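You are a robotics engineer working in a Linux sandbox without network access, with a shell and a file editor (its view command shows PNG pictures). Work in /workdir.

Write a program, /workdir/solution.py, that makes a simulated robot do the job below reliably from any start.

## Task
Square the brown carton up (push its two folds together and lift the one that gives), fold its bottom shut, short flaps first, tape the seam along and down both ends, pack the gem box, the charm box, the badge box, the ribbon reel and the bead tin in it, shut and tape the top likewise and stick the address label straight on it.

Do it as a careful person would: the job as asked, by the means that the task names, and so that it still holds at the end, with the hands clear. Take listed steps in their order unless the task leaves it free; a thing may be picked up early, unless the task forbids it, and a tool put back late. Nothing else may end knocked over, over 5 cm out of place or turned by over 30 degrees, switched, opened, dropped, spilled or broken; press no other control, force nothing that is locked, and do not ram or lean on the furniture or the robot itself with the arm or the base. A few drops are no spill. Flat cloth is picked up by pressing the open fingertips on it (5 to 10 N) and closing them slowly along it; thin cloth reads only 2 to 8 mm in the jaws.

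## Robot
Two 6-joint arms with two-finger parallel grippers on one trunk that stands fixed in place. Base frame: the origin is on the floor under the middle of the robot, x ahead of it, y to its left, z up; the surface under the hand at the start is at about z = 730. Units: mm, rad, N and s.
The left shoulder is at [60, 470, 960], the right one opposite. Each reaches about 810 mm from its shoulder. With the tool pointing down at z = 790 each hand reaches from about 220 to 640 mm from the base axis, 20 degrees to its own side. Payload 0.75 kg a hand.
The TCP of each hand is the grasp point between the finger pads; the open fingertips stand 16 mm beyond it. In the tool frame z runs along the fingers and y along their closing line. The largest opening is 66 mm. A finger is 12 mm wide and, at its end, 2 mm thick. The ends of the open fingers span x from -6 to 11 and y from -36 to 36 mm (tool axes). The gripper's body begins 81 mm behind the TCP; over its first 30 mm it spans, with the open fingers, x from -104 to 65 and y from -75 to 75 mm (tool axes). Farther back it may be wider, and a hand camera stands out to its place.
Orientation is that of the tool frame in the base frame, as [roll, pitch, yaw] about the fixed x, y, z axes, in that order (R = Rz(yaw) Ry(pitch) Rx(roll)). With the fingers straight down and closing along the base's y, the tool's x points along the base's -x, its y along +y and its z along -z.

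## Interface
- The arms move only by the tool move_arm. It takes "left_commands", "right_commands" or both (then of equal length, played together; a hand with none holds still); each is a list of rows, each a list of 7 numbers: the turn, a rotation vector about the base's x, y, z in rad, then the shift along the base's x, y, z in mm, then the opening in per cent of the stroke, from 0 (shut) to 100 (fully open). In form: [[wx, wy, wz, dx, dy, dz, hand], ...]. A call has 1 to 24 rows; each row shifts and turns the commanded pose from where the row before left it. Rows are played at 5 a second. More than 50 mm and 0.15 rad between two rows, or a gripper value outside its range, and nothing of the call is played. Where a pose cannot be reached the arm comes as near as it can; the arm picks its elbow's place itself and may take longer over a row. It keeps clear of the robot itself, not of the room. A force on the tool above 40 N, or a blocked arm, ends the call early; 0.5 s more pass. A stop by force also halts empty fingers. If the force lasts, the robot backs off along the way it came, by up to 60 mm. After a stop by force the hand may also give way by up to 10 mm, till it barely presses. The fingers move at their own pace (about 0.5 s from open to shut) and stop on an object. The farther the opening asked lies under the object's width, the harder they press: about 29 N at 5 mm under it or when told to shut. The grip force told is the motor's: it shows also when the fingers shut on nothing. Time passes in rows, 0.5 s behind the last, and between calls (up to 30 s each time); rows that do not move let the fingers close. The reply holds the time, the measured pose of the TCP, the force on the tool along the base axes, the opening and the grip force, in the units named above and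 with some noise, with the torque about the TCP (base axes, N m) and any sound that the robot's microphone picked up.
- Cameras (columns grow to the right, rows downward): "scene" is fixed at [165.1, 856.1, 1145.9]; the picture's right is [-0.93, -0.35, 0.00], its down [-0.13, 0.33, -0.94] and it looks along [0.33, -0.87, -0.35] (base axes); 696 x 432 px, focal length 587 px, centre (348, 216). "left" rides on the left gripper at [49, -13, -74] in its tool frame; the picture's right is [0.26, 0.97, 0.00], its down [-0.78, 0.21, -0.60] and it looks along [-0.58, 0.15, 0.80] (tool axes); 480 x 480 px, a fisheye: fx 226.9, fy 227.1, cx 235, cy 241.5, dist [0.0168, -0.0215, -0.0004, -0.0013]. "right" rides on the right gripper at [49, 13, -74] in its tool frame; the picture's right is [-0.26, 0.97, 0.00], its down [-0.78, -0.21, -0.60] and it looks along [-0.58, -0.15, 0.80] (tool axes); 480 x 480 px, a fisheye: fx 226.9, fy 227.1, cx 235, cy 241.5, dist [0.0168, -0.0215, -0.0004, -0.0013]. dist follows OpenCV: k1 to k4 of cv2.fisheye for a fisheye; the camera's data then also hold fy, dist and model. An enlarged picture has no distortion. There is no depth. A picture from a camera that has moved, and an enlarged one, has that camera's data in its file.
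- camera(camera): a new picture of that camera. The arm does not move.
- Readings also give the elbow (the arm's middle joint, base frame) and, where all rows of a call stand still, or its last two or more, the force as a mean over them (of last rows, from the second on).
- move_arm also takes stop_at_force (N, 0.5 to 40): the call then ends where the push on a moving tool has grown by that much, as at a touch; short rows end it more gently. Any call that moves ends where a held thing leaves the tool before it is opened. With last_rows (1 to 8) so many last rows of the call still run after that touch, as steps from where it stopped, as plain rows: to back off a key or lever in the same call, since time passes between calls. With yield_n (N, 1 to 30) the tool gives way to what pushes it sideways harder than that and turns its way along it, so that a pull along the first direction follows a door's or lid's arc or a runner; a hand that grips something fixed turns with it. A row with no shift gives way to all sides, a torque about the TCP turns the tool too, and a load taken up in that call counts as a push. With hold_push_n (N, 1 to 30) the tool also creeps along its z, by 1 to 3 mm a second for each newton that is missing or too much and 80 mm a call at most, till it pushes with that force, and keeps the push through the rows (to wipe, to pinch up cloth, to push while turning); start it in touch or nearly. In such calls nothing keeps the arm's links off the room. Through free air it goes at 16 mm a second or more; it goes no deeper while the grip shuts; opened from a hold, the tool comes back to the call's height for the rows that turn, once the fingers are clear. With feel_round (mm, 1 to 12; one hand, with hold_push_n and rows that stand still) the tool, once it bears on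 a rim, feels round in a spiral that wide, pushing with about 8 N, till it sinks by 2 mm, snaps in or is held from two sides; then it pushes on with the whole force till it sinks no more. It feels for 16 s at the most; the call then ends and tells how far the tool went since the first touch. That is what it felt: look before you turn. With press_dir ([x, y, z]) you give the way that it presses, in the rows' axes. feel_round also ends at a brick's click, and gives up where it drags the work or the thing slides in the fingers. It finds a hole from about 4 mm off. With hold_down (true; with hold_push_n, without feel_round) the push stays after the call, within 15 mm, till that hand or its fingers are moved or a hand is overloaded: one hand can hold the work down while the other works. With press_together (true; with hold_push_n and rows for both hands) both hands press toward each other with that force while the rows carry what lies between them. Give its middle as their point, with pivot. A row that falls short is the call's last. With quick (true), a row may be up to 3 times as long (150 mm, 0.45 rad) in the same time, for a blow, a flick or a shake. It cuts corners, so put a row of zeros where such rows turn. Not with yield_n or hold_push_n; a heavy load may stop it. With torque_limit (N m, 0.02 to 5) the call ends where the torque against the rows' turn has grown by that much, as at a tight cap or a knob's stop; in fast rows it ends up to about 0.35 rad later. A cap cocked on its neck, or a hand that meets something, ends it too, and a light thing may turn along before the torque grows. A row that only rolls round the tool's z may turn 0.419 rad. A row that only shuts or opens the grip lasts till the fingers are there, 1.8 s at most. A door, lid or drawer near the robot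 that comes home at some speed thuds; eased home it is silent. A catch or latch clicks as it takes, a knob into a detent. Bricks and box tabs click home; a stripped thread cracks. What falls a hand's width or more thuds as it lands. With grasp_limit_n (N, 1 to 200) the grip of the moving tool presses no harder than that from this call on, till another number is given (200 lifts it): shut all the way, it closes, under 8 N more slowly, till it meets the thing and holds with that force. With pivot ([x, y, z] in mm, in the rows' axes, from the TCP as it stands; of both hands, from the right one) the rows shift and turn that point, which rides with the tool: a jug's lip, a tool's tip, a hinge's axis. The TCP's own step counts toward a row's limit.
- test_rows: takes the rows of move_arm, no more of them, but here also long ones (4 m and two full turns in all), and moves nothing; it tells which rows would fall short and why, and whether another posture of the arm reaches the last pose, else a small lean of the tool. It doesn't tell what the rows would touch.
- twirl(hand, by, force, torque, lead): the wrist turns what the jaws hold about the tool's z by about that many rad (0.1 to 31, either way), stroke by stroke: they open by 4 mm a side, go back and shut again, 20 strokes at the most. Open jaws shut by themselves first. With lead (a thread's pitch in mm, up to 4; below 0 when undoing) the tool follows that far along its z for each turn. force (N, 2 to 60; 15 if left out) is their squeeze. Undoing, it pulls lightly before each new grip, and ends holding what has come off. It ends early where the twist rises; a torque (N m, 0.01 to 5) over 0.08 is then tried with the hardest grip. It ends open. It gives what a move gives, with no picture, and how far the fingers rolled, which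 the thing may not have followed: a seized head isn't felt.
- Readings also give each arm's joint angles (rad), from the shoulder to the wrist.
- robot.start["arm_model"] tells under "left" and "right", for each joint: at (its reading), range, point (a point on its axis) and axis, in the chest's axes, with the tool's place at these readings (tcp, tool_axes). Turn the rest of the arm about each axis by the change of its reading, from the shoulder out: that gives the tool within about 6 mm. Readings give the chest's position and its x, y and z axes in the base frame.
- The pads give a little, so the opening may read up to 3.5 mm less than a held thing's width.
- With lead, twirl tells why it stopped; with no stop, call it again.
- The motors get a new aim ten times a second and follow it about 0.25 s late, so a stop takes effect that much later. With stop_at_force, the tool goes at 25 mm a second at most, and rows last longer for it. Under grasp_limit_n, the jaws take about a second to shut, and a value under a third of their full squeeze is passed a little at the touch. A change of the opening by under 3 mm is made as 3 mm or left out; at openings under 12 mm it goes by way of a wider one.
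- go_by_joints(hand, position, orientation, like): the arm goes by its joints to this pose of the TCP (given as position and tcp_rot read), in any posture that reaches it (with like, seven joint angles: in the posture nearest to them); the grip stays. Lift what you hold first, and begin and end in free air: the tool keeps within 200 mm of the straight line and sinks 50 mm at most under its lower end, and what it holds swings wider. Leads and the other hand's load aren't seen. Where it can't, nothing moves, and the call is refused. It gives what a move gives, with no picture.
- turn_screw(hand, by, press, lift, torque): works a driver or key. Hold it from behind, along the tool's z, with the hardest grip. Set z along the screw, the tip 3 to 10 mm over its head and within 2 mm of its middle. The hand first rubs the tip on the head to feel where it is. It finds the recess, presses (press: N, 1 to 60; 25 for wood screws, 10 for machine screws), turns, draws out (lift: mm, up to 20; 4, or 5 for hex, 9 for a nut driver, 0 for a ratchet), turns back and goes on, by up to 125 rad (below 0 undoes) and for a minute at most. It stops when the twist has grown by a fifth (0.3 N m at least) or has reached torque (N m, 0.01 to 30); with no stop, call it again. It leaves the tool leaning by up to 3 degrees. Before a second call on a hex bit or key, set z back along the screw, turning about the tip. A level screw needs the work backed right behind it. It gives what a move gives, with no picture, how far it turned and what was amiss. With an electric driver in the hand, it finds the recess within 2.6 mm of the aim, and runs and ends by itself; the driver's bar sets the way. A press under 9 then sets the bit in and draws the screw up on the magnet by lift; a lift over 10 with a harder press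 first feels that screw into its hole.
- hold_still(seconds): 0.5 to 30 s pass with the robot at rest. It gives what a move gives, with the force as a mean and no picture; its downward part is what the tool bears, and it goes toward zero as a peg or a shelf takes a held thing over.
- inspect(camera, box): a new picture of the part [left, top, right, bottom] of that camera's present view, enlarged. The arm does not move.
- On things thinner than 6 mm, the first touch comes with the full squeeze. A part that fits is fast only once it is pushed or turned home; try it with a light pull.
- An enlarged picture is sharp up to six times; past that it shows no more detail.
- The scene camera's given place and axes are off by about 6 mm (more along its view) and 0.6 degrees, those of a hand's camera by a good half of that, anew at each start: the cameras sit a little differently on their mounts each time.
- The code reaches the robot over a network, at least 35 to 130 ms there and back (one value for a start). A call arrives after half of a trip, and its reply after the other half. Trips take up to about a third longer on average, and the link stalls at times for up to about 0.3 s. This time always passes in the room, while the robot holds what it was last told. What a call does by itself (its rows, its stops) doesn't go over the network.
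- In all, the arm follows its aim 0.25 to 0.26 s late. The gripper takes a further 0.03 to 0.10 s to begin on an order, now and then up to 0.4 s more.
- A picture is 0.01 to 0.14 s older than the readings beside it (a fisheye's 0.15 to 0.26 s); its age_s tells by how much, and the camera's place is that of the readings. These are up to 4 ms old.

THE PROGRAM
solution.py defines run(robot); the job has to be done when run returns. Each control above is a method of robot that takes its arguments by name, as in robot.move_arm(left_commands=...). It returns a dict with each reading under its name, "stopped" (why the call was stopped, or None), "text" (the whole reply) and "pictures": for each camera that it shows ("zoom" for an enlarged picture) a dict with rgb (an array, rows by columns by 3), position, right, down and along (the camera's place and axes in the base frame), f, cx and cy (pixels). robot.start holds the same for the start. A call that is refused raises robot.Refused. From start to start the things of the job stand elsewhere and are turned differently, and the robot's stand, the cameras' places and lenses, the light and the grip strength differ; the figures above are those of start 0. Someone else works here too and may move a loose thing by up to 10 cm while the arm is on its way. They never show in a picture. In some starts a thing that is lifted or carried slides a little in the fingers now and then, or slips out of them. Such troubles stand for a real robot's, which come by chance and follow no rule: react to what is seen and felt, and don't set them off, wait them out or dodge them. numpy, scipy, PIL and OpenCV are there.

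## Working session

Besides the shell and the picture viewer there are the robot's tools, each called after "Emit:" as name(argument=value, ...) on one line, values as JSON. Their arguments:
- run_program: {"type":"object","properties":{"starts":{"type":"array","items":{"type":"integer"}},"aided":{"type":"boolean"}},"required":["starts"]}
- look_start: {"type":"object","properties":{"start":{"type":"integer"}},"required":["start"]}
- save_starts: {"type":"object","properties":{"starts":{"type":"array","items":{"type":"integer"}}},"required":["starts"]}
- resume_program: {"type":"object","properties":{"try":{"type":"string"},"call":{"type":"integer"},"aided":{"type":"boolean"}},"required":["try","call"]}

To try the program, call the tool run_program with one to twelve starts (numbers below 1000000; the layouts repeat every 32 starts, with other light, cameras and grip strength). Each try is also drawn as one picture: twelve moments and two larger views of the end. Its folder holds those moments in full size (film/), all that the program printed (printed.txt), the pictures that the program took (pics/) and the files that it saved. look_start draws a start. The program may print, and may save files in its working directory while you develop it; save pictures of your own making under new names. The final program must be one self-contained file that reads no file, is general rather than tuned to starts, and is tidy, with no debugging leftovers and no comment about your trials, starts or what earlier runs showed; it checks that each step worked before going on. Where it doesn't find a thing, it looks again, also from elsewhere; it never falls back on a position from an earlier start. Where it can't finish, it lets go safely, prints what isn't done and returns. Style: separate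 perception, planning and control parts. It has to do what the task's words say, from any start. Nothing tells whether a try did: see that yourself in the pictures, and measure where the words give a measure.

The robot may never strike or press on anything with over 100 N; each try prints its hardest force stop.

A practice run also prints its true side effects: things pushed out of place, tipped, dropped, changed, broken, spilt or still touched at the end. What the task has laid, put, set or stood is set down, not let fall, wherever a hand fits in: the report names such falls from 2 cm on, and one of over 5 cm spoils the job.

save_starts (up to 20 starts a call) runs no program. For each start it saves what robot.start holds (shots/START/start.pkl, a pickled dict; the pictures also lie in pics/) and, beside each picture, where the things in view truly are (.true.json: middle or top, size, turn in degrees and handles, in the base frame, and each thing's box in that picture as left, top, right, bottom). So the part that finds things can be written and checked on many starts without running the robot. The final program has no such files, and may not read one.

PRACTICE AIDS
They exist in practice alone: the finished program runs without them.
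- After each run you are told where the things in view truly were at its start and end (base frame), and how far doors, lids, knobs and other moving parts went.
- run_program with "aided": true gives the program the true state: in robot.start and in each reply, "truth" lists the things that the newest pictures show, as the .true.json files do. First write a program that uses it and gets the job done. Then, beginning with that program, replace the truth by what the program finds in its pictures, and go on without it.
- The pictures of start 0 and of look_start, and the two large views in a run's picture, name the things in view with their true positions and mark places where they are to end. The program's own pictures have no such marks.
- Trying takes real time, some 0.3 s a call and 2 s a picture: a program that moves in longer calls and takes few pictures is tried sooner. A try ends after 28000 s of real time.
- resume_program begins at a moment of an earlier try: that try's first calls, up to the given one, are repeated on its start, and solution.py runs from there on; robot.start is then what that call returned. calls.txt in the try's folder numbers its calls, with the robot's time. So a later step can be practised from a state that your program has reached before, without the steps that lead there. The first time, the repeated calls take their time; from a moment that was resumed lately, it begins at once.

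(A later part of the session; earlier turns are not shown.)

Emit:
run_program(starts=[81,82,83,87,88,89,91,92,93,94,103,112], aided=true)

```text
start 81: the program ran to its end; ended at 1220 s after 709 calls; force stops 0; side effects: none; picture: runs/097_start81/film.png
truly, at the start (base frame, mm): brown carton middle [459.0, 4.0, 732.0], turned -82.0 degrees; gem box middle [506.0, 368.0, 744.0], turned -128.0 degrees; brown carton inside top [420.0, -2.0, 808.0], turned -82.0 degrees; charm box middle [377.0, 311.0, 745.0], turned -159.0 degrees; badge box middle [649.0, 259.0, 742.0], turned 90.0 degrees; ribbon reel middle [470.0, 170.0, 744.0], turned -107.0 degrees; bead tin middle [568.0, 231.0, 743.0], turned -24.0 degrees; address label middle [417.0, -503.0, 805.0], turned -86.0 degrees; brown carton back bottom flap middle [398.0, -157.0, 741.0], turned to 0.0 degrees (shut 90.0, open 0.0); brown carton front bottom flap middle [376.0, -8.0, 732.0], turned to 0.0 degrees (shut 90.0, open 0.0); brown carton left bottom flap middle [375.0, 27.0, 738.0], turned to 0.0 degrees (shut 90.0, open 0.0); brown carton back wall middle [481.0, -145.0, 741.0], turned to 178.0 degrees (shut 90.0, open 0.0); brown carton left wall middle [454.0, 39.0, 738.0], turned to 2.0 degrees (shut 90.0, open 0.0); brown carton back top flap middle [564.0, -133.0, 741.0], turned to 0.0 degrees (shut 90.0, open 0.0); brown carton front top flap middle [542.0, 16.0, 732.0], turned to 0.0 degrees (shut 90.0, open 0.0); brown carton left top flap middle [534.0, 50.0, 738.0], turned to 0.0 degrees (shut 90.0, open 0.0)
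truly, at the end (base frame, mm): brown carton middle [385.0, -139.0, 777.0], turned 151.0 degrees; address label middle [417.0, -503.0, 805.0], turned -86.0 degrees; label feeder middle [443.0, -501.0, 767.0], turned -86.0 degrees; red tape gun middle [507.0, -337.0, 759.0], turned 0.0 degrees
truly, parts that move: brown carton back bottom flap turns from 90 (shut) to 0 (open) degrees: 0 at the start, -2.2 to 90.3 on the way, 90 at the end; brown carton front bottom flap turns from 90 (shut) to 0 (open) degrees: 0 at the start, -1.5 to 90.4 on the way, 90 at the end; brown carton left bottom flap turns from 90 (shut) to 0 (open) degrees: 0 at the start, 0 to 154.7 on the way, 89.7 at the end; brown carton back wall turns from 90 (shut) to 0 (open) degrees: 178 at the start, 45.3 to 178 on the way, 87.8 at the end; brown carton left wall turns from 90 (shut) to 0 (open) degrees: 2 at the start, 2 to 134.7 on the way, 92.2 at the end; brown carton back top flap turns from 90 (shut) to 0 (open) degrees: 0 at the start, -1.3 to 90.4 on the way, 90.3 at the end; brown carton front top flap turns from 90 (shut) to 0 (open) degrees: 0 at the start, -1.9 to 90.5 on the way, 90.2 at the end; brown carton left top flap turns from 90 (shut) to 0 (open) degrees: 0 at the start, 0 to 158.2 on the way, 90.5 at the end
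   tape + + + + + + + + + + + + + 7 9
== tape 266 (cpu 5) [415 -86 148  93]
turn [434.6 -41.5] 19.87
== turn 297 (cpu 1) [436 -38  70  88]
spot [405  45 135  61  27  23  53]
== pack 479 (cpu 6) [406  49 135  87]
spot [425 -60 148  58  53  24  27  34  47  33  28  65]
   short [2.7 4.7 0.4] [-5.2  1.4  0.7]
   gun 0.92 [-0.8 -0.6 -2.8]
   tape + + + + + + + + + + + + + + +
== tape2 623 (cpu 3) [422 -73 151  88]
label -40.0 35.0 1
   [631] STOP right hand out of reach, approached as far as the arm can: row 4 (row 4: the arm would meet the robot's body; short by 3.0 mm and  <stick_label:2444 take_label:2380 go:1755>
   [632] STOP right hand out of reach, approached as far as the arm can: row 1 (row 1: the arm would meet the robot's body; short by 27.0 mm and <stick_label:2444 take_label:2381>
a move ended early; backing off
     at [632] stick_label:2444 take_label:2381 move:1651
label -40.0 35.0 1
   [654] STOP right hand out of reach, approached as far as the arm can: row 4 (row 4: the arm would meet the robot's body; short by 3.0 mm and  <stick_label:2444 take_label:2380 go:1755>
   [655] STOP right hand out of reach, approached as far as the arm can: row 1 (row 1: the arm would meet the robot's body; short by 27.0 mm and <stick_label:2444 take_label:2381>
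a move ended early; backing off
     at [655] stick_label:2444 take_label:2381 move:1651
label -40.0 35.0 1
   [677] STOP right hand out of reach, approached as far as the arm can: row 4 (row 4: the arm would meet the robot's body; short by 4.0 mm and  <stick_label:2444 take_label:2380 go:1755>
   [678] STOP right hand out of reach, approached as far as the arm can: row 1 (row 1: the arm would meet the robot's body; short by 23.0 mm and <stick_label:2444 take_label:2381>
a move ended early; backing off
     at [678] stick_label:2444 take_label:2381 move:1651
label -40.0 35.0 1
   [700] STOP right hand out of reach, approached as far as the arm can: row 4 (row 4: the arm would meet the robot's body; short by 3.0 mm and  <stick_label:2444 take_label:2380 go:1755>
   [701] STOP right hand out of reach, approached as far as the arm can: row 2 (row 2: the arm would meet the robot's body; short by 32.0 mm and <stick_label:2444 take_label:2381>
a move ended early; backing off
     at [701] stick_label:2444 take_label:2381 move:1651
   [702] STOP right hand out of reach, approached as far as the arm can: row 10 (row 10: the arm would meet the robot's body; short by 4.0 mm an <>
FAILED Stuck('a move ended early')

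start 82: the program ran to its end; ended at 1229 s after 748 calls; force stops 0; side effects: none; picture: runs/097_start82/film.png
truly, at the start (base frame, mm): brown carton middle [421.0, 69.0, 732.0], turned -77.0 degrees; gem box middle [365.0, 424.0, 744.0], turned 169.0 degrees; brown carton inside top [382.0, 60.0, 808.0], turned -77.0 degrees; charm box middle [556.0, 332.0, 745.0], turned 84.0 degrees; badge box middle [474.0, 367.0, 742.0], turned 111.0 degrees; ribbon reel middle [699.0, 321.0, 744.0], turned 105.0 degrees; bead tin middle [456.0, 263.0, 743.0], turned 158.0 degrees; address label middle [509.0, -444.0, 805.0], turned -82.0 degrees; brown carton back bottom flap middle [373.0, -96.0, 741.0], turned to 0.0 degrees (shut 90.0, open 0.0); brown carton back wall middle [455.0, -77.0, 741.0], turned to 178.0 degrees (shut 90.0, open 0.0); brown carton front bottom flap middle [339.0, 50.0, 732.0], turned to 0.0 degrees (shut 90.0, open 0.0); brown carton left bottom flap middle [335.0, 85.0, 738.0], turned to 0.0 degrees (shut 90.0, open 0.0); brown carton left wall middle [413.0, 104.0, 738.0], turned to 2.0 degrees (shut 90.0, open 0.0); brown carton back top flap middle [536.0, -58.0, 741.0], turned to 0.0 degrees (shut 90.0, open 0.0); brown carton front top flap middle [502.0, 88.0, 732.0], turned to 0.0 degrees (shut 90.0, open 0.0); brown carton left top flap middle [491.0, 122.0, 738.0], turned to 0.0 degrees (shut 90.0, open 0.0)
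truly, at the end (base frame, mm): brown carton middle [463.0, 0.0, 777.0], turned -28.0 degrees; address label middle [413.0, -96.0, 825.0], turned 62.0 degrees; brown carton left top flap middle [359.0, -33.0, 819.0], turned to 90.4 degrees (shut 90.0, open 0.0); brown carton back top flap middle [404.0, -99.0, 823.0], turned to 90.3 degrees (shut 90.0, open 0.0); brown carton back wall middle [385.0, -132.0, 777.0], turned to 87.8 degrees (shut 90.0, open 0.0); brown carton left wall middle [326.0, -13.0, 777.0], turned to 92.2 degrees (shut 90.0, open 0.0); brown carton front top flap middle [445.0, -33.0, 823.0], turned to 90.2 degrees (shut 90.0, open 0.0); red tape gun middle [454.0, -289.0, 759.0], turned 2.0 degrees; label feeder middle [535.0, -440.0, 767.0], turned -82.0 degrees; carton leaflet middle [715.0, 29.0, 863.0], turned -91.0 degrees
truly, parts that move: brown carton back bottom flap turns from 90 (shut) to 0 (open) degrees: 0 at the start, -2.4 to 90.4 on the way, 90 at the end; brown carton back wall turns from 90 (shut) to 0 (open) degrees: 178 at the start, 45.4 to 178 on the way, 87.8 at the end; brown carton front bottom flap turns from 90 (shut) to 0 (open) degrees: 0 at the start, -2.1 to 90.4 on the way, 90 at the end; brown carton left bottom flap turns from 90 (shut) to 0 (open) degrees: 0 at the start, 0 to 157.4 on the way, 89.7 at the end; brown carton left wall turns from 90 (shut) to 0 (open) degrees: 2 at the start, 2 to 134.6 on the way, 92.2 at the end; brown carton back top flap turns from 90 (shut) to 0 (open) degrees: 0 at the start, -1.8 to 90.5 on the way, 90.3 at the end; brown carton front top flap turns from 90 (shut) to 0 (open) degrees: 0 at the start, -0.2 to 90.4 on the way, 90.2 at the end; brown carton left top flap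 turns from 90 (shut) to 0 (open) degrees: 0 at the start, 0 to 157.7 on the way, 90.4 at the end
== survey 85 (cpu 16) [424  71  13   2]
   table 733.4 E 243 gun [ 453.3 -279.2] label [ 514.  -442.8    8.4] shares [ 8.6  9.5  9.3  9.7  9.8  9.   9.5 10. ]
== square 137 (cpu 4) [476 104  -4  90]
spot [415 -60 152  94  26  40  50  48  25  64  63  84  37  36]
== stand 159 (cpu 3) [412 -57 153  85]
   short [3.5 7.  1.7] [-8.1  1.6  1.9]
   [167] STOP stopped in row 1 (right hand): the held thing left the tool <shut_carton:2273 fold_short_flaps:2113>
   gun 0.98 [-4.5 -0.7  3.6]
   tape + + + + + + + + + + + + + 7 8
== tape 276 (cpu 3) [413 -76 153  93]
turn [433.2 -30.6] 12.43
== turn 307 (cpu 1) [432 -31  69  88]
spot [405  45 135 107  62  23  53]
   [337] STOP stopped in row 5 (left hand): the held thing left the tool <pack:2368 pack_item:2357 take_item:2317>
the grip was lost; backing off
     at [337] pack_item:2357 take_item:2317 move:1651
== pack 518 (cpu 5) [407  44 135  87]
spot [425 -60 148 104  21  25  49  34  47  34  29  66]
   short [ 3.7  4.  -1.1] [-4.5  1.8  1.3]
   [550] STOP stopped in row 1 (left hand): the held thing left the tool <shut_carton:2273 fold_short_flaps:2113>
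   [605] STOP stopped in row 5 (right hand): the held thing left the tool <shut_carton:2277 tape_seam:2204 take_gun:2195>
the grip was lost; backing off
     at [605] take_gun:2195 move:1651
   gun 0.98 [-5.1 -0.7  4.9]
   tape + + + + + + + + + + + + + 11 +
== tape2 677 (cpu 4) [428 -65 152  88]
label -20.0 25.0 1
   label [-2.3 -0.3 -0.6 15.2] 0.94
   label on top [-3.7 31.9  0.1]
== label 748 (cpu 1) [427 -65 152  88]

start 83: the program ran to its end; ended at 1214 s after 727 calls; force stops 0; side effects: none; picture: runs/097_start83/film.png
truly, at the start (base frame, mm): gem box middle [363.0, 338.0, 744.0], turned -138.0 degrees; brown carton inside top [370.0, 130.0, 808.0], turned -90.0 degrees; charm box middle [323.0, 523.0, 745.0], turned 122.0 degrees; badge box middle [532.0, 503.0, 742.0], turned -162.0 degrees; ribbon reel middle [432.0, 445.0, 744.0], turned 43.0 degrees; bead tin middle [580.0, 166.0, 743.0], turned -35.0 degrees; address label middle [465.0, -390.0, 805.0], turned -90.0 degrees; brown carton back bottom flap middle [326.0, -20.0, 741.0], turned to 0.0 degrees (shut 90.0, open 0.0); brown carton back wall middle [410.0, -20.0, 741.0], turned to 178.0 degrees (shut 90.0, open 0.0); brown carton front bottom flap middle [326.0, 130.0, 732.0], turned to 0.0 degrees (shut 90.0, open 0.0); brown carton right wall middle [410.0, -55.0, 734.0], turned to 2.0 degrees (shut 90.0, open 0.0); brown carton left bottom flap middle [330.0, 165.0, 738.0], turned to 0.0 degrees (shut 90.0, open 0.0); brown carton left wall middle [410.0, 165.0, 738.0], turned to 2.0 degrees (shut 90.0, open 0.0); brown carton back top flap middle [494.0, -20.0, 741.0], turned to 0.0 degrees (shut 90.0, open 0.0); brown carton front top flap middle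 [494.0, 130.0, 732.0], turned to 0.0 degrees (shut 90.0, open 0.0); brown carton left top flap middle [490.0, 165.0, 738.0], turned to 0.0 degrees (shut 90.0, open 0.0)
truly, at the end (base frame, mm): brown carton middle [378.0, -84.0, 777.0], turned 149.0 degrees; address label middle [405.0, -49.0, 825.0], turned 59.0 degrees; brown carton front top flap middle [398.0, -51.0, 823.0], turned to 90.3 degrees (shut 90.0, open 0.0); brown carton right top flap middle [356.0, 18.0, 819.0], turned to 90.0 degrees (shut 90.0, open 0.0); brown carton left top flap middle [483.0, -56.0, 819.0], turned to 90.0 degrees (shut 90.0, open 0.0); brown carton back top flap middle [441.0, 13.0, 823.0], turned to 90.2 degrees (shut 90.0, open 0.0); brown carton right wall middle [323.0, 38.0, 777.0], turned to 91.6 degrees (shut 90.0, open 0.0); brown carton left wall middle [515.0, -77.0, 777.0], turned to 91.6 degrees (shut 90.0, open 0.0); red tape gun middle [462.0, -232.0, 759.0], turned 0.0 degrees; brown carton back wall middle [461.0, 45.0, 777.0], turned to 88.4 degrees (shut 90.0, open 0.0); label feeder middle [491.0, -390.0, 767.0], turned -90.0 degrees
truly, parts that move: brown carton back bottom flap turns from 90 (shut) to 0 (open) degrees: 0 at the start, -4.2 to 90.5 on the way, 90 at the end; brown carton back wall turns from 90 (shut) to 0 (open) degrees: 178 at the start, 45.7 to 178 on the way, 88.4 at the end; brown carton front bottom flap turns from 90 (shut) to 0 (open) degrees: 0 at the start, -2 to 90.4 on the way, 90 at the end; brown carton right wall turns from 90 (shut) to 0 (open) degrees: 2 at the start, 2 to 134.3 on the way, 91.6 at the end; brown carton left bottom flap turns from 90 (shut) to 0 (open) degrees: 0 at the start, 0 to 156 on the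 way, 89.7 at the end; brown carton left wall turns from 90 (shut) to 0 (open) degrees: 2 at the start, 2 to 132.6 on the way, 91.6 at the end; brown carton back top flap turns from 90 (shut) to 0 (open) degrees: 0 at the start, 0 to 90.4 on the way, 90.2 at the end; brown carton front top flap turns from 90 (shut) to 0 (open) degrees: 0 at the start, -2.4 to 90.5 on the way, 90.3 at the end
== survey 85 (cpu 15) [412 129   0   2]
   table 731.0 E 243 gun [ 451.1 -232.6] label [ 466.2 -392.2   -0.2] shares [ 8.9  9.4  8.8  9.7 10.   9.1  9.4  9.7]
== square 141 (cpu 5) [480 137  -9  90]
spot [375 -30 156  54  23  25  55  44  30  71  59  60  28  36]
== stand 160 (cpu 4) [377 -20 156  89]
   short [ 4.6  3.6 -0.2] [-8.2  4.9 -1.3]
   gun 0.87 [ 2.1 -0.5 -1.5]
   tape + + + + + + + + + + + + + 11 9
== tape 273 (cpu 3) [373 -37 152  92]
turn [413.1 -52.2] 12.06
== turn 305 (cpu 12) [413 -51  50  89]
the gem box is not where it was; backing off
     at [315] pack_item:2357 take_item:2304 update:1853
spot [420  30 135 122  60  41  44]
== pack 521 (cpu 6) [419  23 133  86]
spot [415 -15 152  94  25  13  60  27  20  33  34  69]
   short [ 3.9  4.9 -0.3] [-5.8  1.9  1.3]
   gun 0.87 [-3.6 -0.1  3.8]
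   tape + + + + + + + + + + + + + + +
== tape2 659 (cpu 9) [421 -22 149  88]
label -20.0 25.0 1
   label [-3.3 -0.5  0.4 14.5] 0.93
   label on top [-2.7 33.5  0.2]
== label 727 (cpu 1) [421 -21 149  88]

start 87: the program ran to its end; ended at 1385 s after 822 calls; force stops 0; side effects: none; picture: runs/097_start87/film.png
truly, at the start (base frame, mm): brown carton middle [410.0, -7.0, 732.0], turned -104.0 degrees; gem box middle [379.0, 188.0, 744.0], turned 27.0 degrees; brown carton inside top [372.0, 2.0, 808.0], turned -104.0 degrees; charm box middle [323.0, 292.0, 745.0], turned 110.0 degrees; badge box middle [432.0, 326.0, 742.0], turned 57.0 degrees; ribbon reel middle [575.0, 300.0, 744.0], turned 42.0 degrees; bead tin middle [538.0, 214.0, 743.0], turned 84.0 degrees; address label middle [396.0, -534.0, 805.0], turned -87.0 degrees; brown carton back bottom flap middle [292.0, -132.0, 741.0], turned to 0.0 degrees (shut 90.0, open 0.0); brown carton front bottom flap middle [329.0, 13.0, 732.0], turned to 0.0 degrees (shut 90.0, open 0.0); brown carton left bottom flap middle [342.0, 47.0, 738.0], turned to 0.0 degrees (shut 90.0, open 0.0); brown carton back wall middle [373.0, -153.0, 741.0], turned to 178.0 degrees (shut 90.0, open 0.0); brown carton left wall middle [419.0, 27.0, 738.0], turned to 2.0 degrees (shut 90.0, open 0.0); brown carton back top flap middle [454.0, -173.0, 741.0], turned to 0.0 degrees (shut 90.0, open 0.0); brown carton left top flap middle [497.0, 7.0, 738.0], turned to 0.0 degrees (shut 90.0, open 0.0); brown carton front top flap middle [492.0, -28.0, 732.0], turned to 0.0 degrees (shut 90.0, open 0.0)
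truly, at the end (base frame, mm): brown carton middle [464.0, -10.0, 777.0], turned -30.0 degrees; address label middle [396.0, -534.0, 805.0], turned -87.0 degrees; label feeder middle [421.0, -533.0, 767.0], turned -87.0 degrees; red tape gun middle [461.0, -390.0, 759.0], turned -7.0 degrees
truly, parts that move: brown carton back bottom flap turns from 90 (shut) to 0 (open) degrees: 0 at the start, -1.7 to 90.4 on the way, 90 at the end; brown carton front bottom flap turns from 90 (shut) to 0 (open) degrees: 0 at the start, -1.5 to 90.4 on the way, 90 at the end; brown carton left bottom flap turns from 90 (shut) to 0 (open) degrees: 0 at the start, 0 to 152.7 on the way, 89.7 at the end; brown carton back wall turns from 90 (shut) to 0 (open) degrees: 178 at the start, 45 to 178 on the way, 87.8 at the end; brown carton left wall turns from 90 (shut) to 0 (open) degrees: 2 at the start, 2 to 135 on the way, 92.2 at the end; brown carton back top flap turns from 90 (shut) to 0 (open) degrees: 0 at the start, -2 to 90.5 on the way, 90.2 at the end; brown carton left top flap turns from 90 (shut) to 0 (open) degrees: 0 at the start, 0 to 157.2 on the way, 92.5 at the end; brown carton front top flap turns from 90 (shut) to 0 (open) degrees: 0 at the start, 0 to 90.4 on the way, 90.4 at the end
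s lost; backing off
     at [538] pack_item:2359 put_in:2325 fly:1766 go:1755 swing:1716
== pack 594 (cpu 22) [331 -15 113  88]
spot [425 -60 148 106  34  20  23  31  48  32  27  64]
   short [ 4.3  5.  -0.1] [-4.9  2.4  0.2]
   [626] STOP stopped in row 3 (left hand): the held thing left the tool <shut_carton:2273 fold_short_flaps:2113>
   [627] STOP stopped in row 3 (right hand): the held thing left the tool <shut_carton:2273 fold_short_flaps:2113>
   gun 0.94 [ 8.2 -0.4 -3.8]
   tape + + + + + + + + + + + + + + +
== tape2 736 (cpu 4) [426 -71 151  88]
label -50.0 35.0 1
   [744] STOP right hand out of reach, approached as far as the arm can: row 3 (row 3: the arm would meet the robot's body; short by 6.0 mm and  <stick_label:2444 take_label:2380 go:1755>
   [745] STOP right hand out of reach, approached as far as the arm can: row 1 (row 1: the arm would meet the robot's body; short by 30.0 mm and <stick_label:2444 take_label:2381>
a move ended early; backing off
     at [745] stick_label:2444 take_label:2381 move:1651
label -50.0 35.0 1
   [767] STOP right hand out of reach, approached as far as the arm can: row 3 (row 3: the arm would meet the robot's body; short by 6.0 mm and  <stick_label:2444 take_label:2380 go:1755>
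   [768] STOP right hand out of reach, approached as far as the arm can: row 1 (row 1: the arm would meet the robot's body; short by 28.0 mm and <stick_label:2444 take_label:2381>
a move ended early; backing off
     at [768] stick_label:2444 take_label:2381 move:1651
label -50.0 35.0 1
   [790] STOP right hand out of reach, approached as far as the arm can: row 3 (row 3: the arm would meet the robot's body; short by 5.0 mm and  <stick_label:2444 take_label:2380 go:1755>
   [791] STOP right hand out of reach, approached as far as the arm can: row 1 (row 1: the arm would meet the robot's body; short by 33.0 mm and <stick_label:2444 take_label:2381>
a move ended early; backing off
     at [791] stick_label:2444 take_label:2381 move:1651
label -50.0 35.0 1
   [813] STOP right hand out of reach, approached as far as the arm can: row 3 (row 3: the arm would meet the robot's body; short by 5.0 mm and  <stick_label:2444 take_label:2380 go:1755>
   [814] STOP right hand out of reach, approached as far as the arm can: row 1 (row 1: the arm would meet the robot's body; short by 35.0 mm and <stick_label:2444 take_label:2381>
a move ended early; backing off
     at [814] stick_label:2444 take_label:2381 move:1651
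FAILED Stuck('a move ended early')

start 88: the program ran to its end; ended at 1745 s after 1123 calls; force stops 0; side effects: none; picture: runs/097_start88/film.png
truly, at the start (base frame, mm): brown carton middle [380.0, 114.0, 732.0], turned -91.0 degrees; gem box middle [428.0, 314.0, 744.0], turned 135.0 degrees; brown carton inside top [341.0, 115.0, 808.0], turned -91.0 degrees; charm box middle [441.0, 425.0, 745.0], turned 28.0 degrees; badge box middle [549.0, 430.0, 742.0], turned -106.0 degrees; ribbon reel middle [330.0, 478.0, 744.0], turned -72.0 degrees; bead tin middle [677.0, 406.0, 743.0], turned 133.0 degrees; address label middle [569.0, -393.0, 805.0], turned -100.0 degrees; brown carton back bottom flap middle [293.0, -34.0, 741.0], turned to 0.0 degrees (shut 90.0, open 0.0); brown carton back wall middle [377.0, -36.0, 741.0], turned to 178.0 degrees (shut 90.0, open 0.0); brown carton front bottom flap middle [296.0, 116.0, 732.0], turned to 0.0 degrees (shut 90.0, open 0.0); brown carton left bottom flap middle [301.0, 151.0, 738.0], turned to 0.0 degrees (shut 90.0, open 0.0); brown carton back top flap middle [461.0, -38.0, 741.0], turned to 0.0 degrees (shut 90.0, open 0.0); brown carton left wall middle [381.0, 149.0, 738.0], turned to 2.0 degrees (shut 90.0, open 0.0); brown carton front top flap middle [464.0, 112.0, 732.0], turned to 0.0 degrees (shut 90.0, open 0.0); brown carton left top flap middle [461.0, 148.0, 738.0], turned to 0.0 degrees (shut 90.0, open 0.0)
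truly, at the end (base frame, mm): brown carton middle [361.0, -107.0, 777.0], turned 149.0 degrees; address label middle [388.0, -72.0, 825.0], turned 59.0 degrees; brown carton right top flap middle [339.0, -6.0, 819.0], turned to 90.0 degrees (shut 90.0, open 0.0); brown carton front top flap middle [380.0, -75.0, 823.0], turned to 90.3 degrees (shut 90.0, open 0.0); brown carton right wall middle [307.0, 15.0, 777.0], turned to 92.1 degrees (shut 90.0, open 0.0); brown carton back top flap middle [425.0, -11.0, 823.0], turned to 90.1 degrees (shut 90.0, open 0.0); brown carton left top flap middle [467.0, -80.0, 819.0], turned to 90.0 degrees (shut 90.0, open 0.0); brown carton back wall middle [445.0, 21.0, 777.0], turned to 87.9 degrees (shut 90.0, open 0.0); red tape gun middle [464.0, -243.0, 759.0], turned -2.0 degrees; label feeder middle [594.0, -397.0, 767.0], turned -100.0 degrees; carton leaflet middle [679.0, 105.0, 863.0], turned -88.0 degrees
truly, parts that move: brown carton back bottom flap turns from 90 (shut) to 0 (open) degrees: 0 at the start, -1.6 to 90.5 on the way, 90 at the end; brown carton back wall turns from 90 (shut) to 0 (open) degrees: 178 at the start, 45.1 to 178 on the way, 87.9 at the end; brown carton front bottom flap turns from 90 (shut) to 0 (open) degrees: 0 at the start, -1.7 to 90.4 on the way, 90 at the end; brown carton left bottom flap turns from 90 (shut) to 0 (open) degrees: 0 at the start, 0 to 153.2 on the way, 89.7 at the end; brown carton back top flap turns from 90 (shut) to 0 (open) degrees: 0 at the start, -0.1 to 90.4 on the way, 90.1 at the end; brown carton left wall turns from 90 (shut) to 0 (open) degrees: 2 at the start, 2 to 134.9 on the way, 92.1 at the end; brown carton front top flap turns from 90 (shut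) to 0 (open) degrees: 0 at the start, -3.1 to 90.4 on the way, 90.3 at the end; brown carton left top flap turns from 90 (shut) to 0 (open) degrees: 0 at the start, 0 to 155.4 on the way, 90 at the end
== survey 85 (cpu 16) [383 113  -1   2]
   table 733.5 E 243 gun [ 451.3 -231.7] label [ 570.4 -394.2   -9.6] shares [ 7.5  9.4  8.9  8.6 10.   9.9  9.   9.8]
== square 142 (cpu 4) [461 165   2  91]
spot [375 -30 156  54  22  28  54  44  29  74  61  60  28  36]
== stand 164 (cpu 4) [378 -29 156  89]
   short [ 4.3  3.9 -0.6] [-10.3   3.9   1.3]
   gun 0.95 [ 13.8  -0.5 -17. ]
   tape + + + + + + 1 -0 -0 -0 0 -1 + 8 10
   tape + + + + + + 1 -0 -0 -0 0 3 + 11 10
   gun 0.92 [ 19.2  -0.3 -22.6]
   tape + + + + + + + + + + + + + 8 7
== tape 358 (cpu 4) [373 -60 155  93]
turn [393.3 -14.8] 14.25
== turn 389 (cpu 4) [390 -16  50  89]
the gem box was missed; backing off
     at [408] pack_item:2357 take_item:2314
the gem box was missed; backing off
     at [436] pack_item:2357 take_item:2314
the gem box was missed; backing off
     at [464] pack_item:2357 take_item:2314
the gem box was missed; backing off
     at [492] pack_item:2357 take_item:2314
the gem box was missed; backing off
     at [498] pack:2368 persist:1950 pack_item:2357 take_item:2314
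the gem box was missed; backing off
     at [522] pack_item:2357 take_item:2314
the gem box was missed; backing off
     at [550] pack_item:2357 take_item:2314
the gem box was missed; backing off
     at [575] pack_item:2357 take_item:2314
the gem box was missed; backing off
     at [603] pack_item:2357 take_item:2314
the gem box was missed; backing off
     at [609] pack:2368 persist:1950 pack_item:2357 take_item:2314
spot [405  30 135 107  22  47  50]
the ribbon reel is not where it was; backing off
     at [713] pack_item:2357 take_item:2304 update:1853
== pack 832 (cpu 10) [408  28 135  87]
spot [405 -30 148  84  14  12  57  29  37  28  27  77]
   short [ 3.8  4.4 -0.8] [-6.4  2.6  0. ]
   gun 0.96 [ 5.7 -0.3 -7.1]
   tape + + + + + + + + + + + + -0 11 12
   tape + + + + + + + + + + + + 1 + +
   gun 0.95 [ 14.4  -0.3 -19.8]
   tape + + + + + + + + + + + + + 11 11
== tape2 1052 (cpu 8) [405 -44 149  88]
label -10.0 25.0 1
   label [-2.3 -1.  -0.5 14.4] 0.95
   label on top [-2.1 32.7  0.2]
== label 1123 (cpu 1) [405 -44 149  88]

start 89: the program ran to its end; ended at 1113 s after 704 calls; force stops 0; side effects: none; picture: runs/097_start89/film.png
truly, at the start (base frame, mm): brown carton middle [424.0, 10.0, 732.0], turned -85.0 degrees; gem box middle [569.0, 353.0, 744.0], turned 35.0 degrees; brown carton inside top [384.0, 7.0, 808.0], turned -85.0 degrees; charm box middle [316.0, 201.0, 745.0], turned -57.0 degrees; badge box middle [389.0, 304.0, 742.0], turned -89.0 degrees; ribbon reel middle [453.0, 217.0, 744.0], turned 178.0 degrees; bead tin middle [327.0, 406.0, 743.0], turned 77.0 degrees; address label middle [459.0, -507.0, 805.0], turned -65.0 degrees; brown carton front bottom flap middle [340.0, 3.0, 732.0], turned to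 0.0 degrees (shut 90.0, open 0.0); brown carton left bottom flap middle [341.0, 39.0, 738.0], turned to 0.0 degrees (shut 90.0, open 0.0); brown carton back bottom flap middle [353.0, -146.0, 741.0], turned to 0.0 degrees (shut 90.0, open 0.0); brown carton left wall middle [421.0, 45.0, 738.0], turned to 2.0 degrees (shut 90.0, open 0.0); brown carton back wall middle [436.0, -139.0, 741.0], turned to 178.0 degrees (shut 90.0, open 0.0); brown carton left top flap middle [500.0, 52.0, 738.0], turned to 0.0 degrees (shut 90.0, open 0.0); brown carton front top flap middle [507.0, 17.0, 732.0], turned to 0.0 degrees (shut 90.0, open 0.0); brown carton back top flap middle [520.0, -132.0, 741.0], turned to 0.0 degrees (shut 90.0, open 0.0)
truly, at the end (base frame, mm): brown carton middle [462.0, -1.0, 777.0], turned -27.0 degrees; address label middle [412.0, -99.0, 825.0], turned 63.0 degrees; brown carton left top flap middle [358.0, -36.0, 819.0], turned to 90.0 degrees (shut 90.0, open 0.0); brown carton back top flap middle [404.0, -102.0, 823.0], turned to 90.3 degrees (shut 90.0, open 0.0); brown carton back wall middle [387.0, -136.0, 777.0], turned to 87.7 degrees (shut 90.0, open 0.0); brown carton left wall middle [325.0, -18.0, 777.0], turned to 92.3 degrees (shut 90.0, open 0.0); brown carton front top flap middle [445.0, -36.0, 823.0], turned to 90.2 degrees (shut 90.0, open 0.0); red tape gun middle [459.0, -335.0, 759.0], turned 1.0 degrees; label feeder middle [482.0, -496.0, 767.0], turned -65.0 degrees
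truly, parts that move: brown carton front bottom flap turns from 90 (shut) to 0 (open) degrees: 0 at the start, -1.5 to 90.4 on the way, 90 at the end; brown carton left bottom flap turns from 90 (shut) to 0 (open) degrees: 0 at the start, 0 to 153.4 on the way, 89.7 at the end; brown carton back bottom flap turns from 90 (shut) to 0 (open) degrees: 0 at the start, -1.6 to 90.4 on the way, 90 at the end; brown carton left wall turns from 90 (shut) to 0 (open) degrees: 2 at the start, 2 to 133.7 on the way, 92.3 at the end; brown carton back wall turns from 90 (shut) to 0 (open) degrees: 178 at the start, 46.3 to 178 on the way, 87.7 at the end; brown carton left top flap turns from 90 (shut) to 0 (open) degrees: 0 at the start, 0 to 157.6 on the way, 90 at the end; brown carton front top flap turns from 90 (shut) to 0 (open) degrees: 0 at the start, 0 to 90.4 on the way, 90.2 at the end; brown carton back top flap turns from 90 (shut) to 0 (open) degrees: 0 at the start, -1.8 to 90.5 on the way, 90.3 at the end
== survey 85 (cpu 14) [422   6   4   2]
   table 731.4 E 239 gun [ 444.4 -334.5] label [ 452.  -511.7   23.9] shares [ 9.8  9.4  9.4  9.3  9.8 10.   9.9  9.5]
== square 139 (cpu 4) [492  58  -4  89]
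spot [425 -75 148 108  50  29  37  32  35  54  58  59  48  36]
== stand 161 (cpu 3) [421 -68 149  84]
   short [1.9 3.9 0.8] [-8.7  3.7  0.3]
   [169] STOP stopped in row 3 (right hand): the held thing left the tool <shut_carton:2273 fold_short_flaps:2113>
   gun 0.96 [-3.7 -0.5  4.7]
   tape + + + + + + + + + + + + + 7 8
== tape 274 (cpu 3) [422 -91 147  93]
turn [441.9 -45.7] 18.05
== turn 305 (cpu 1) [444 -44  70  88]
spot [420  45 128 126  24  21  51]
== pack 500 (cpu 4) [423  43 127  86]
spot [425 -60 148 108  50  23  40  33  47  33  28  65]
   short [ 2.8  4.8 -0.9] [-5.7  3.1  0.5]
   gun 0.84 [-6.2 -0.4  3.4]
   tape + + + + + + + + + + + + + 12 +
== tape2 635 (cpu 4) [423 -73 152  88]
label -20.0 30.0 1
   label [-2.2  1.1  2.6 15.7] 0.96
   label on top [-2.8 33.3  0.4]
== label 704 (cpu 1) [423 -73 152  88]

start 91: the program ran to its end; ended at 1118 s after 710 calls; force stops 0; side effects: none; picture: runs/097_start91/film.png
truly, at the start (base frame, mm): brown carton middle [399.0, 41.0, 732.0], turned -90.0 degrees; gem box middle [393.0, 254.0, 744.0], turned 60.0 degrees; brown carton inside top [359.0, 40.0, 808.0], turned -90.0 degrees; charm box middle [499.0, 218.0, 745.0], turned -150.0 degrees; badge box middle [527.0, 337.0, 742.0], turned -1.0 degrees; ribbon reel middle [592.0, 258.0, 744.0], turned -39.0 degrees; bead tin middle [494.0, 422.0, 743.0], turned -53.0 degrees; address label middle [535.0, -490.0, 805.0], turned -107.0 degrees; brown carton back bottom flap middle [316.0, -110.0, 741.0], turned to 0.0 degrees (shut 90.0, open 0.0); brown carton back wall middle [400.0, -109.0, 741.0], turned to 178.0 degrees (shut 90.0, open 0.0); brown carton front bottom flap middle [315.0, 40.0, 732.0], turned to 0.0 degrees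 (shut 90.0, open 0.0); brown carton left bottom flap middle [318.0, 75.0, 738.0], turned to 0.0 degrees (shut 90.0, open 0.0); brown carton left wall middle [398.0, 76.0, 738.0], turned to 2.0 degrees (shut 90.0, open 0.0); brown carton back top flap middle [484.0, -109.0, 741.0], turned to 0.0 degrees (shut 90.0, open 0.0); brown carton left top flap middle [478.0, 76.0, 738.0], turned to 0.0 degrees (shut 90.0, open 0.0); brown carton front top flap middle [482.0, 41.0, 732.0], turned to 0.0 degrees (shut 90.0, open 0.0)
truly, at the end (base frame, mm): brown carton middle [455.0, -8.0, 777.0], turned -28.0 degrees; address label middle [408.0, -106.0, 825.0], turned 62.0 degrees; brown carton left top flap middle [352.0, -41.0, 819.0], turned to 90.0 degrees (shut 90.0, open 0.0); brown carton back top flap middle [398.0, -108.0, 823.0], turned to 90.3 degrees (shut 90.0, open 0.0); brown carton back wall middle [380.0, -142.0, 777.0], turned to 88.7 degrees (shut 90.0, open 0.0); brown carton left wall middle [319.0, -22.0, 777.0], turned to 91.3 degrees (shut 90.0, open 0.0); brown carton front top flap middle [437.0, -41.0, 823.0], turned to 90.2 degrees (shut 90.0, open 0.0); red tape gun middle [452.0, -340.0, 759.0], turned 1.0 degrees; label feeder middle [560.0, -498.0, 767.0], turned -107.0 degrees
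truly, parts that move: brown carton back bottom flap turns from 90 (shut) to 0 (open) degrees: 0 at the start, -1.8 to 90.4 on the way, 90 at the end; brown carton back wall turns from 90 (shut) to 0 (open) degrees: 178 at the start, 46.2 to 178 on the way, 88.7 at the end; brown carton front bottom flap turns from 90 (shut) to 0 (open) degrees: 0 at the start, -1.5 to 90.4 on the way, 90 at the end; brown carton left bottom flap turns from 90 (shut) to 0 (open) degrees: 0 at the start, 0 to 155.2 on the way, 89.7 at the end; brown carton left wall turns from 90 (shut) to 0 (open) degrees: 2 at the start, 2 to 133.8 on the way, 91.3 at the end; brown carton back top flap turns from 90 (shut) to 0 (open) degrees: 0 at the start, -2.2 to 90.4 on the way, 90.3 at the end; brown carton left top flap turns from 90 (shut) to 0 (open) degrees: 0 at the start, 0 to 156.3 on the way, 90 at the end; brown carton front top flap turns from 90 (shut) to 0 (open) degrees: 0 at the start, 0 to 90.4 on the way, 90.2 at the end
== survey 85 (cpu 16) [403  41   1   2]
   table 731.0 E 245 gun [ 451.9 -329.9] label [ 538.1 -490.2  -17.4] shares [ 9.2  9.   9.7  9.   9.7  9.4  9.2 10. ]
== square 143 (cpu 4) [488  66  -7  89]
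spot [425 -75 148 102  50  29  37  32  35  54  58  59  48  36]
== stand 165 (cpu 1) [421 -71 148  83]
   short [ 2.   3.2 -1.2] [-7.7  2.7  1.8]
   [173] STOP stopped in row 2 (left hand): the held thing left the tool <shut_carton:2273 fold_short_flaps:2113>
   gun 0.97 [ 4.5 -0.9 -1.7]
   tape + + + + + + + + + + + + + 12 9
== tape 277 (cpu 4) [413 -91 146  92]
turn [433.1 -46.1] 20.17
== turn 308 (cpu 1) [433 -45  70  89]
spot [390  45 135  90  39  29  56  20]
== pack 499 (cpu 5) [387  32 130  88]
spot [425 -60 148 102  50  23  37  33  47  33  28  65]
   short [ 2.4  3.2 -0.3] [-4.5  1.5  1.2]
   gun 0.98 [-5.8 -0.5  4. ]
   tape + + + + + + + + + + + + + + +
== tape2 641 (cpu 3) [422 -74 152  89]
label -20.0 35.0 1
   label [ 0.1 -0.6 -0.2 17.9] 0.95
   label on top [-6.6 32.1  0.2]
== label 710 (cpu 1) [421 -74 152  89]

start 92: the program ran to its end; ended at 488 s after 298 calls; force stops 0; side effects: none; picture: runs/097_start92/film.png
truly, at the start (base frame, mm): brown carton middle [347.0, 50.0, 732.0], turned -81.0 degrees; gem box middle [384.0, 289.0, 744.0], turned 117.0 degrees; brown carton inside top [307.0, 44.0, 808.0], turned -81.0 degrees; charm box middle [286.0, 401.0, 745.0], turned 0.0 degrees; badge box middle [546.0, 426.0, 742.0], turned 150.0 degrees; ribbon reel middle [395.0, 440.0, 744.0], turned 81.0 degrees; bead tin middle [533.0, 136.0, 743.0], turned 61.0 degrees; address label middle [488.0, -439.0, 805.0], turned -89.0 degrees; brown carton front bottom flap middle [264.0, 37.0, 732.0], turned to 0.0 degrees (shut 90.0, open 0.0); brown carton left bottom flap middle [262.0, 73.0, 738.0], turned to 0.0 degrees (shut 90.0, open 0.0); brown carton back bottom flap middle [287.0, -111.0, 741.0], turned to 0.0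 degrees (shut 90.0, open 0.0); brown carton left wall middle [341.0, 85.0, 738.0], turned to 2.0 degrees (shut 90.0, open 0.0); brown carton back wall middle [370.0, -98.0, 741.0], turned to 178.0 degrees (shut 90.0, open 0.0); brown carton left top flap middle [420.0, 97.0, 738.0], turned to 0.0 degrees (shut 90.0, open 0.0); brown carton front top flap middle [429.0, 63.0, 732.0], turned to 0.0 degrees (shut 90.0, open 0.0); brown carton back top flap middle [453.0, -85.0, 741.0], turned to 0.0 degrees (shut 90.0, open 0.0)
truly, at the end (base frame, mm): gem box middle [384.0, 311.0, 744.0], turned 118.0 degrees; charm box middle [286.0, 401.0, 745.0], turned 0.0 degrees; badge box middle [546.0, 426.0, 742.0], turned 150.0 degrees; ribbon reel middle [395.0, 440.0, 744.0], turned 81.0 degrees; address label middle [488.0, -439.0, 805.0], turned -89.0 degrees; brown carton left bottom flap middle [408.0, 239.0, 809.0], turned to 1.3 degrees (shut 90.0, open 0.0); brown carton left wall middle [488.0, 236.0, 809.0], turned to 92.1 degrees (shut 90.0, open 0.0); label feeder middle [514.0, -439.0, 767.0], turned -89.0 degrees; brown carton back bottom flap middle [399.0, 131.0, 886.0], turned to -1.2 degrees (shut 90.0, open 0.0); brown carton back wall middle [483.0, 127.0, 885.0], turned to 87.9 degrees (shut 90.0, open 0.0); brown carton back top flap middle [567.0, 123.0, 885.0], turned to 0.0 degrees (shut 90.0, open 0.0); red tape gun middle [449.0, -281.0, 759.0], turned 2.0 degrees
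truly, parts that move: brown carton front bottom flap turns from 90 (shut) to 0 (open) degrees: 0 at the start, -0.4 to 0.3 on the way, 0.3 at the end; brown carton left bottom flap turns from 90 (shut) to 0 (open) degrees: 0 at the start, 0 to 4.4 on the way, 1.3 at the end; brown carton back bottom flap turns from 90 (shut) to 0 (open) degrees: 0 at the start, -1.5 to 0 on the way, -1.2 at the end; brown carton left wall turns from 90 (shut) to 0 (open) degrees: 2 at the start, 2 to 135 on the way, 92.1 at the end; brown carton back wall turns from 90 (shut) to 0 (open) degrees: 178 at the start, 45 to 178 on the way, 87.9 at the end; brown carton left top flap turns from 90 (shut) to 0 (open) degrees: 0 at the start, 0 to 0 on the way, -0 at the end; brown carton front top flap turns from 90 (shut) to 0 (open) degrees: 0 at the start, 0 to 0.6 on the way, 0.6 at the end; brown carton back top flap turns from 90 (shut) to 0 (open) degrees: 0 at the start, 0 to 0 on the way, 0 at the end
== survey 85 (cpu 17) [349  54  10   2]
   table 729.4 E 243 gun [ 453.7 -277. ] label [ 493.7 -436.8    1.4] shares [8.5 8.8 9.3 9.5 9.9 9.9 9.9 9.9]
the carton cannot be made out; backing off
     at [170] square_carton:2013 find_carton:1846 find:1838
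the carton cannot be made out; backing off
     at [211] square_carton:2013 find_carton:1846 find:1838
the carton cannot be made out; backing off
     at [252] square_carton:2013 find_carton:1846 find:1838
the carton cannot be made out; backing off
     at [293] square_carton:2013 find_carton:1846 find:1838
FAILED Stuck('the carton cannot be made out')

start 93: the program ran to its end; ended at 1545 s after 921 calls; force stops 5, the hardest at 56 N; side effects: none; picture: runs/097_start93/film.png
truly, at the start (base frame, mm): brown carton middle [464.0, 43.0, 732.0], turned -84.0 degrees; gem box middle [414.0, 327.0, 744.0], turned 179.0 degrees; brown carton inside top [424.0, 39.0, 808.0], turned -84.0 degrees; charm box middle [351.0, 424.0, 745.0], turned -157.0 degrees; badge box middle [332.0, 242.0, 742.0], turned 9.0 degrees; ribbon reel middle [558.0, 435.0, 744.0], turned 151.0 degrees; bead tin middle [460.0, 454.0, 743.0], turned -151.0 degrees; address label middle [398.0, -436.0, 805.0], turned -88.0 degrees; brown carton back bottom flap middle [396.0, -115.0, 741.0], turned to 0.0 degrees (shut 90.0, open 0.0); brown carton front bottom flap middle [380.0, 34.0, 732.0], turned to 0.0 degrees (shut 90.0, open 0.0); brown carton left bottom flap middle [380.0, 70.0, 738.0], turned to 0.0 degrees (shut 90.0, open 0.0); brown carton back wall middle [479.0, -106.0, 741.0], turned to 178.0 degrees (shut 90.0, open 0.0); brown carton left wall middle [460.0, 78.0, 738.0], turned to 2.0 degrees (shut 90.0, open 0.0); brown carton back top flap middle [562.0, -97.0, 741.0], turned to 0.0 degrees (shut 90.0, open 0.0); brown carton front top flap middle [547.0, 52.0, 732.0], turned to 0.0 degrees (shut 90.0, open 0.0); brown carton left top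 flap middle [539.0, 86.0, 738.0], turned to 0.0 degrees (shut 90.0, open 0.0)
truly, at the end (base frame, mm): brown carton middle [376.0, -150.0, 777.0], turned 149.0 degrees; address label middle [406.0, -115.0, 825.0], turned 58.0 degrees; brown carton right top flap middle [354.0, -49.0, 819.0], turned to 90.0 degrees (shut 90.0, open 0.0); brown carton front top flap middle [396.0, -118.0, 823.0], turned to 90.3 degrees (shut 90.0, open 0.0); brown carton right wall middle [323.0, -28.0, 777.0], turned to 91.8 degrees (shut 90.0, open 0.0); brown carton back top flap middle [440.0, -54.0, 823.0], turned to 90.1 degrees (shut 90.0, open 0.0); brown carton back wall middle [460.0, -22.0, 777.0], turned to 88.2 degrees (shut 90.0, open 0.0); red tape gun middle [472.0, -302.0, 759.0], turned 0.0 degrees; label feeder middle [427.0, -434.0, 767.0], turned -90.0 degrees; carton leaflet middle [686.0, 131.0, 863.0], turned -82.0 degrees
truly, parts that move: brown carton back bottom flap turns from 90 (shut) to 0 (open) degrees: 0 at the start, -1.7 to 90.4 on the way, 90 at the end; brown carton front bottom flap turns from 90 (shut) to 0 (open) degrees: 0 at the start, -1.5 to 90.4 on the way, 90 at the end; brown carton left bottom flap turns from 90 (shut) to 0 (open) degrees: 0 at the start, -1.2 to 154.4 on the way, 89.7 at the end; brown carton back wall turns from 90 (shut) to 0 (open) degrees: 178 at the start, 45 to 178 on the way, 88.2 at the end; brown carton left wall turns from 90 (shut) to 0 (open) degrees: 2 at the start, 2 to 135 on the way, 91.8 at the end; brown carton back top flap turns from 90 (shut) to 0 (open) degrees: 0 at the start, 0 to 90.4 on the way, 90.1 at the end; brown carton front top flap turns from 90 (shut) to 0 (open) degrees: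 0 at the start, -2.1 to 90.5 on the way, 90.3 at the end; brown carton left top flap turns from 90 (shut) to 0 (open) degrees: 0 at the start, 0 to 156 on the way, 90 at the end
vey 85 (cpu 15) [468  37   5   2]
   table 730.4 E 245 gun [ 450.1 -285.4] label [ 397.6 -440.6    1.1] shares [ 8.9  9.6  8.9  9.5  9.9  8.  10.   8.5]
== square 182 (cpu 6) [469 107   6  91]
spot [405 -60 152  82  28  39  50  54  34  65  59  80  36  36]
== stand 205 (cpu 3) [406 -55 152  91]
   short [ 2.9  2.7 -0.1] [-8.   3.7  2.3]
   gun 0.97 [ 13.1  -1.8 -17.6]
   tape + + + + + + + + + + + 0 0 9 9
   tape + + + + + + + + + + + 0 0 + +
   [339] STOP stopped in row 2 (right hand): the force on the tool passed its limit at 56 N (the readings are from after the stop) <shut_carton:2277 tape_seam:2204 take_gun:2187>
a move ended early; backing off
     at [339] take_gun:2187 move:1651
   gun 0.95 [ 18.8  -1.1 -21.5]
   tape + + + + + + + + + + + + + 9 9
== tape 411 (cpu 4) [404 -70 145  93]
turn [423.7 -25.3] 19.85
== turn 442 (cpu 1) [425 -22  70  89]
spot [420  30 135 120  20  41  44  30]
== pack 629 (cpu 4) [423  29 135  87]
spot [415 -75 144  92  19  22  47  31  60  28  19  58]
   short [ 3.7  4.3 -0.5] [-5.3  2.4  0.7]
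   [663] STOP stopped in row 3 (left hand): the held thing left the tool <shut_carton:2273 fold_short_flaps:2113>
   [712] STOP stopped in row 8 (right hand): the force on the tool passed its limit at 47 N (the readings are from after the stop) <shut_carton:2277 tape_seam:2204 take_gun:2184>
a move ended early; backing off
     at [712] take_gun:2184 move:1651
   [722] STOP stopped in row 8 (right hand): the force on the tool passed its limit at 44 N (the readings are from after the stop) <shut_carton:2277 tape_seam:2204 take_gun:2184>
a move ended early; backing off
     at [722] take_gun:2184 move:1651
   [732] STOP stopped in row 8 (right hand): the force on the tool passed its limit at 43 N (the readings are from after the stop) <shut_carton:2277 tape_seam:2204 take_gun:2184>
a move ended early; backing off
     at [732] take_gun:2184 move:1651
   [742] STOP stopped in row 8 (right hand): the force on the tool passed its limit at 42 N (the readings are from after the stop) <shut_carton:2277 tape_seam:2204 take_gun:2184>
a move ended early; backing off
     at [742] take_gun:2184 move:1651
a move ended early; backing off
     at [747] shut_carton:2277 tape_seam:2204 persist:1950 take_gun:2184 move:1651
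   gun 0.95 [ 7.7 -0.8 -7.5]
   tape + + + + + + + + + + + + + + +
== tape2 855 (cpu 11) [422 -91 148  88]
label -40.0 35.0 1
   label [-2.2 -1.1  0.  15. ] 0.91
   label on top [-5.  30.8 -0. ]
== label 921 (cpu 1) [421 -91 148  88]

start 94: the program ran to its end; ended at 1195 s after 751 calls; force stops 0; side effects: none; picture: runs/097_start94/film.png
truly, at the start (base frame, mm): brown carton middle [404.0, 58.0, 732.0], turned -70.0 degrees; gem box middle [375.0, 344.0, 744.0], turned 82.0 degrees; brown carton inside top [367.0, 44.0, 808.0], turned -70.0 degrees; charm box middle [391.0, 237.0, 745.0], turned 78.0 degrees; badge box middle [487.0, 395.0, 742.0], turned -45.0 degrees; ribbon reel middle [492.0, 257.0, 744.0], turned 134.0 degrees; bead tin middle [604.0, 422.0, 743.0], turned -43.0 degrees; address label middle [406.0, -463.0, 805.0], turned -89.0 degrees; brown carton back bottom flap middle [378.0, -112.0, 741.0], turned to 0.0 degrees (shut 90.0, open 0.0); brown carton back wall middle [456.0, -83.0, 741.0], turned to 178.0 degrees (shut 90.0, open 0.0); brown carton front bottom flap middle [326.0, 29.0, 732.0], turned to 0.0 degrees (shut 90.0, open 0.0); brown carton left bottom flap middle [317.0, 63.0, 738.0], turned to 0.0 degrees (shut 90.0, open 0.0); brown carton left wall middle [392.0, 91.0, 738.0], turned to 2.0 degrees (shut 90.0, open 0.0); brown carton back top flap middle [535.0, -53.0, 741.0], turned to 0.0 degrees (shut 90.0, open 0.0); brown carton front top flap middle [483.0, 87.0, 732.0], turned to 0.0 degrees (shut 90.0, open 0.0); red tape gun middle [449.0, -281.0, 759.0], turned 2.0 degrees
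truly, at the end (base frame, mm): brown carton middle [473.0, -2.0, 777.0], turned -29.0 degrees; address label middle [406.0, -463.0, 805.0], turned -89.0 degrees; label feeder middle [432.0, -463.0, 767.0], turned -89.0 degrees
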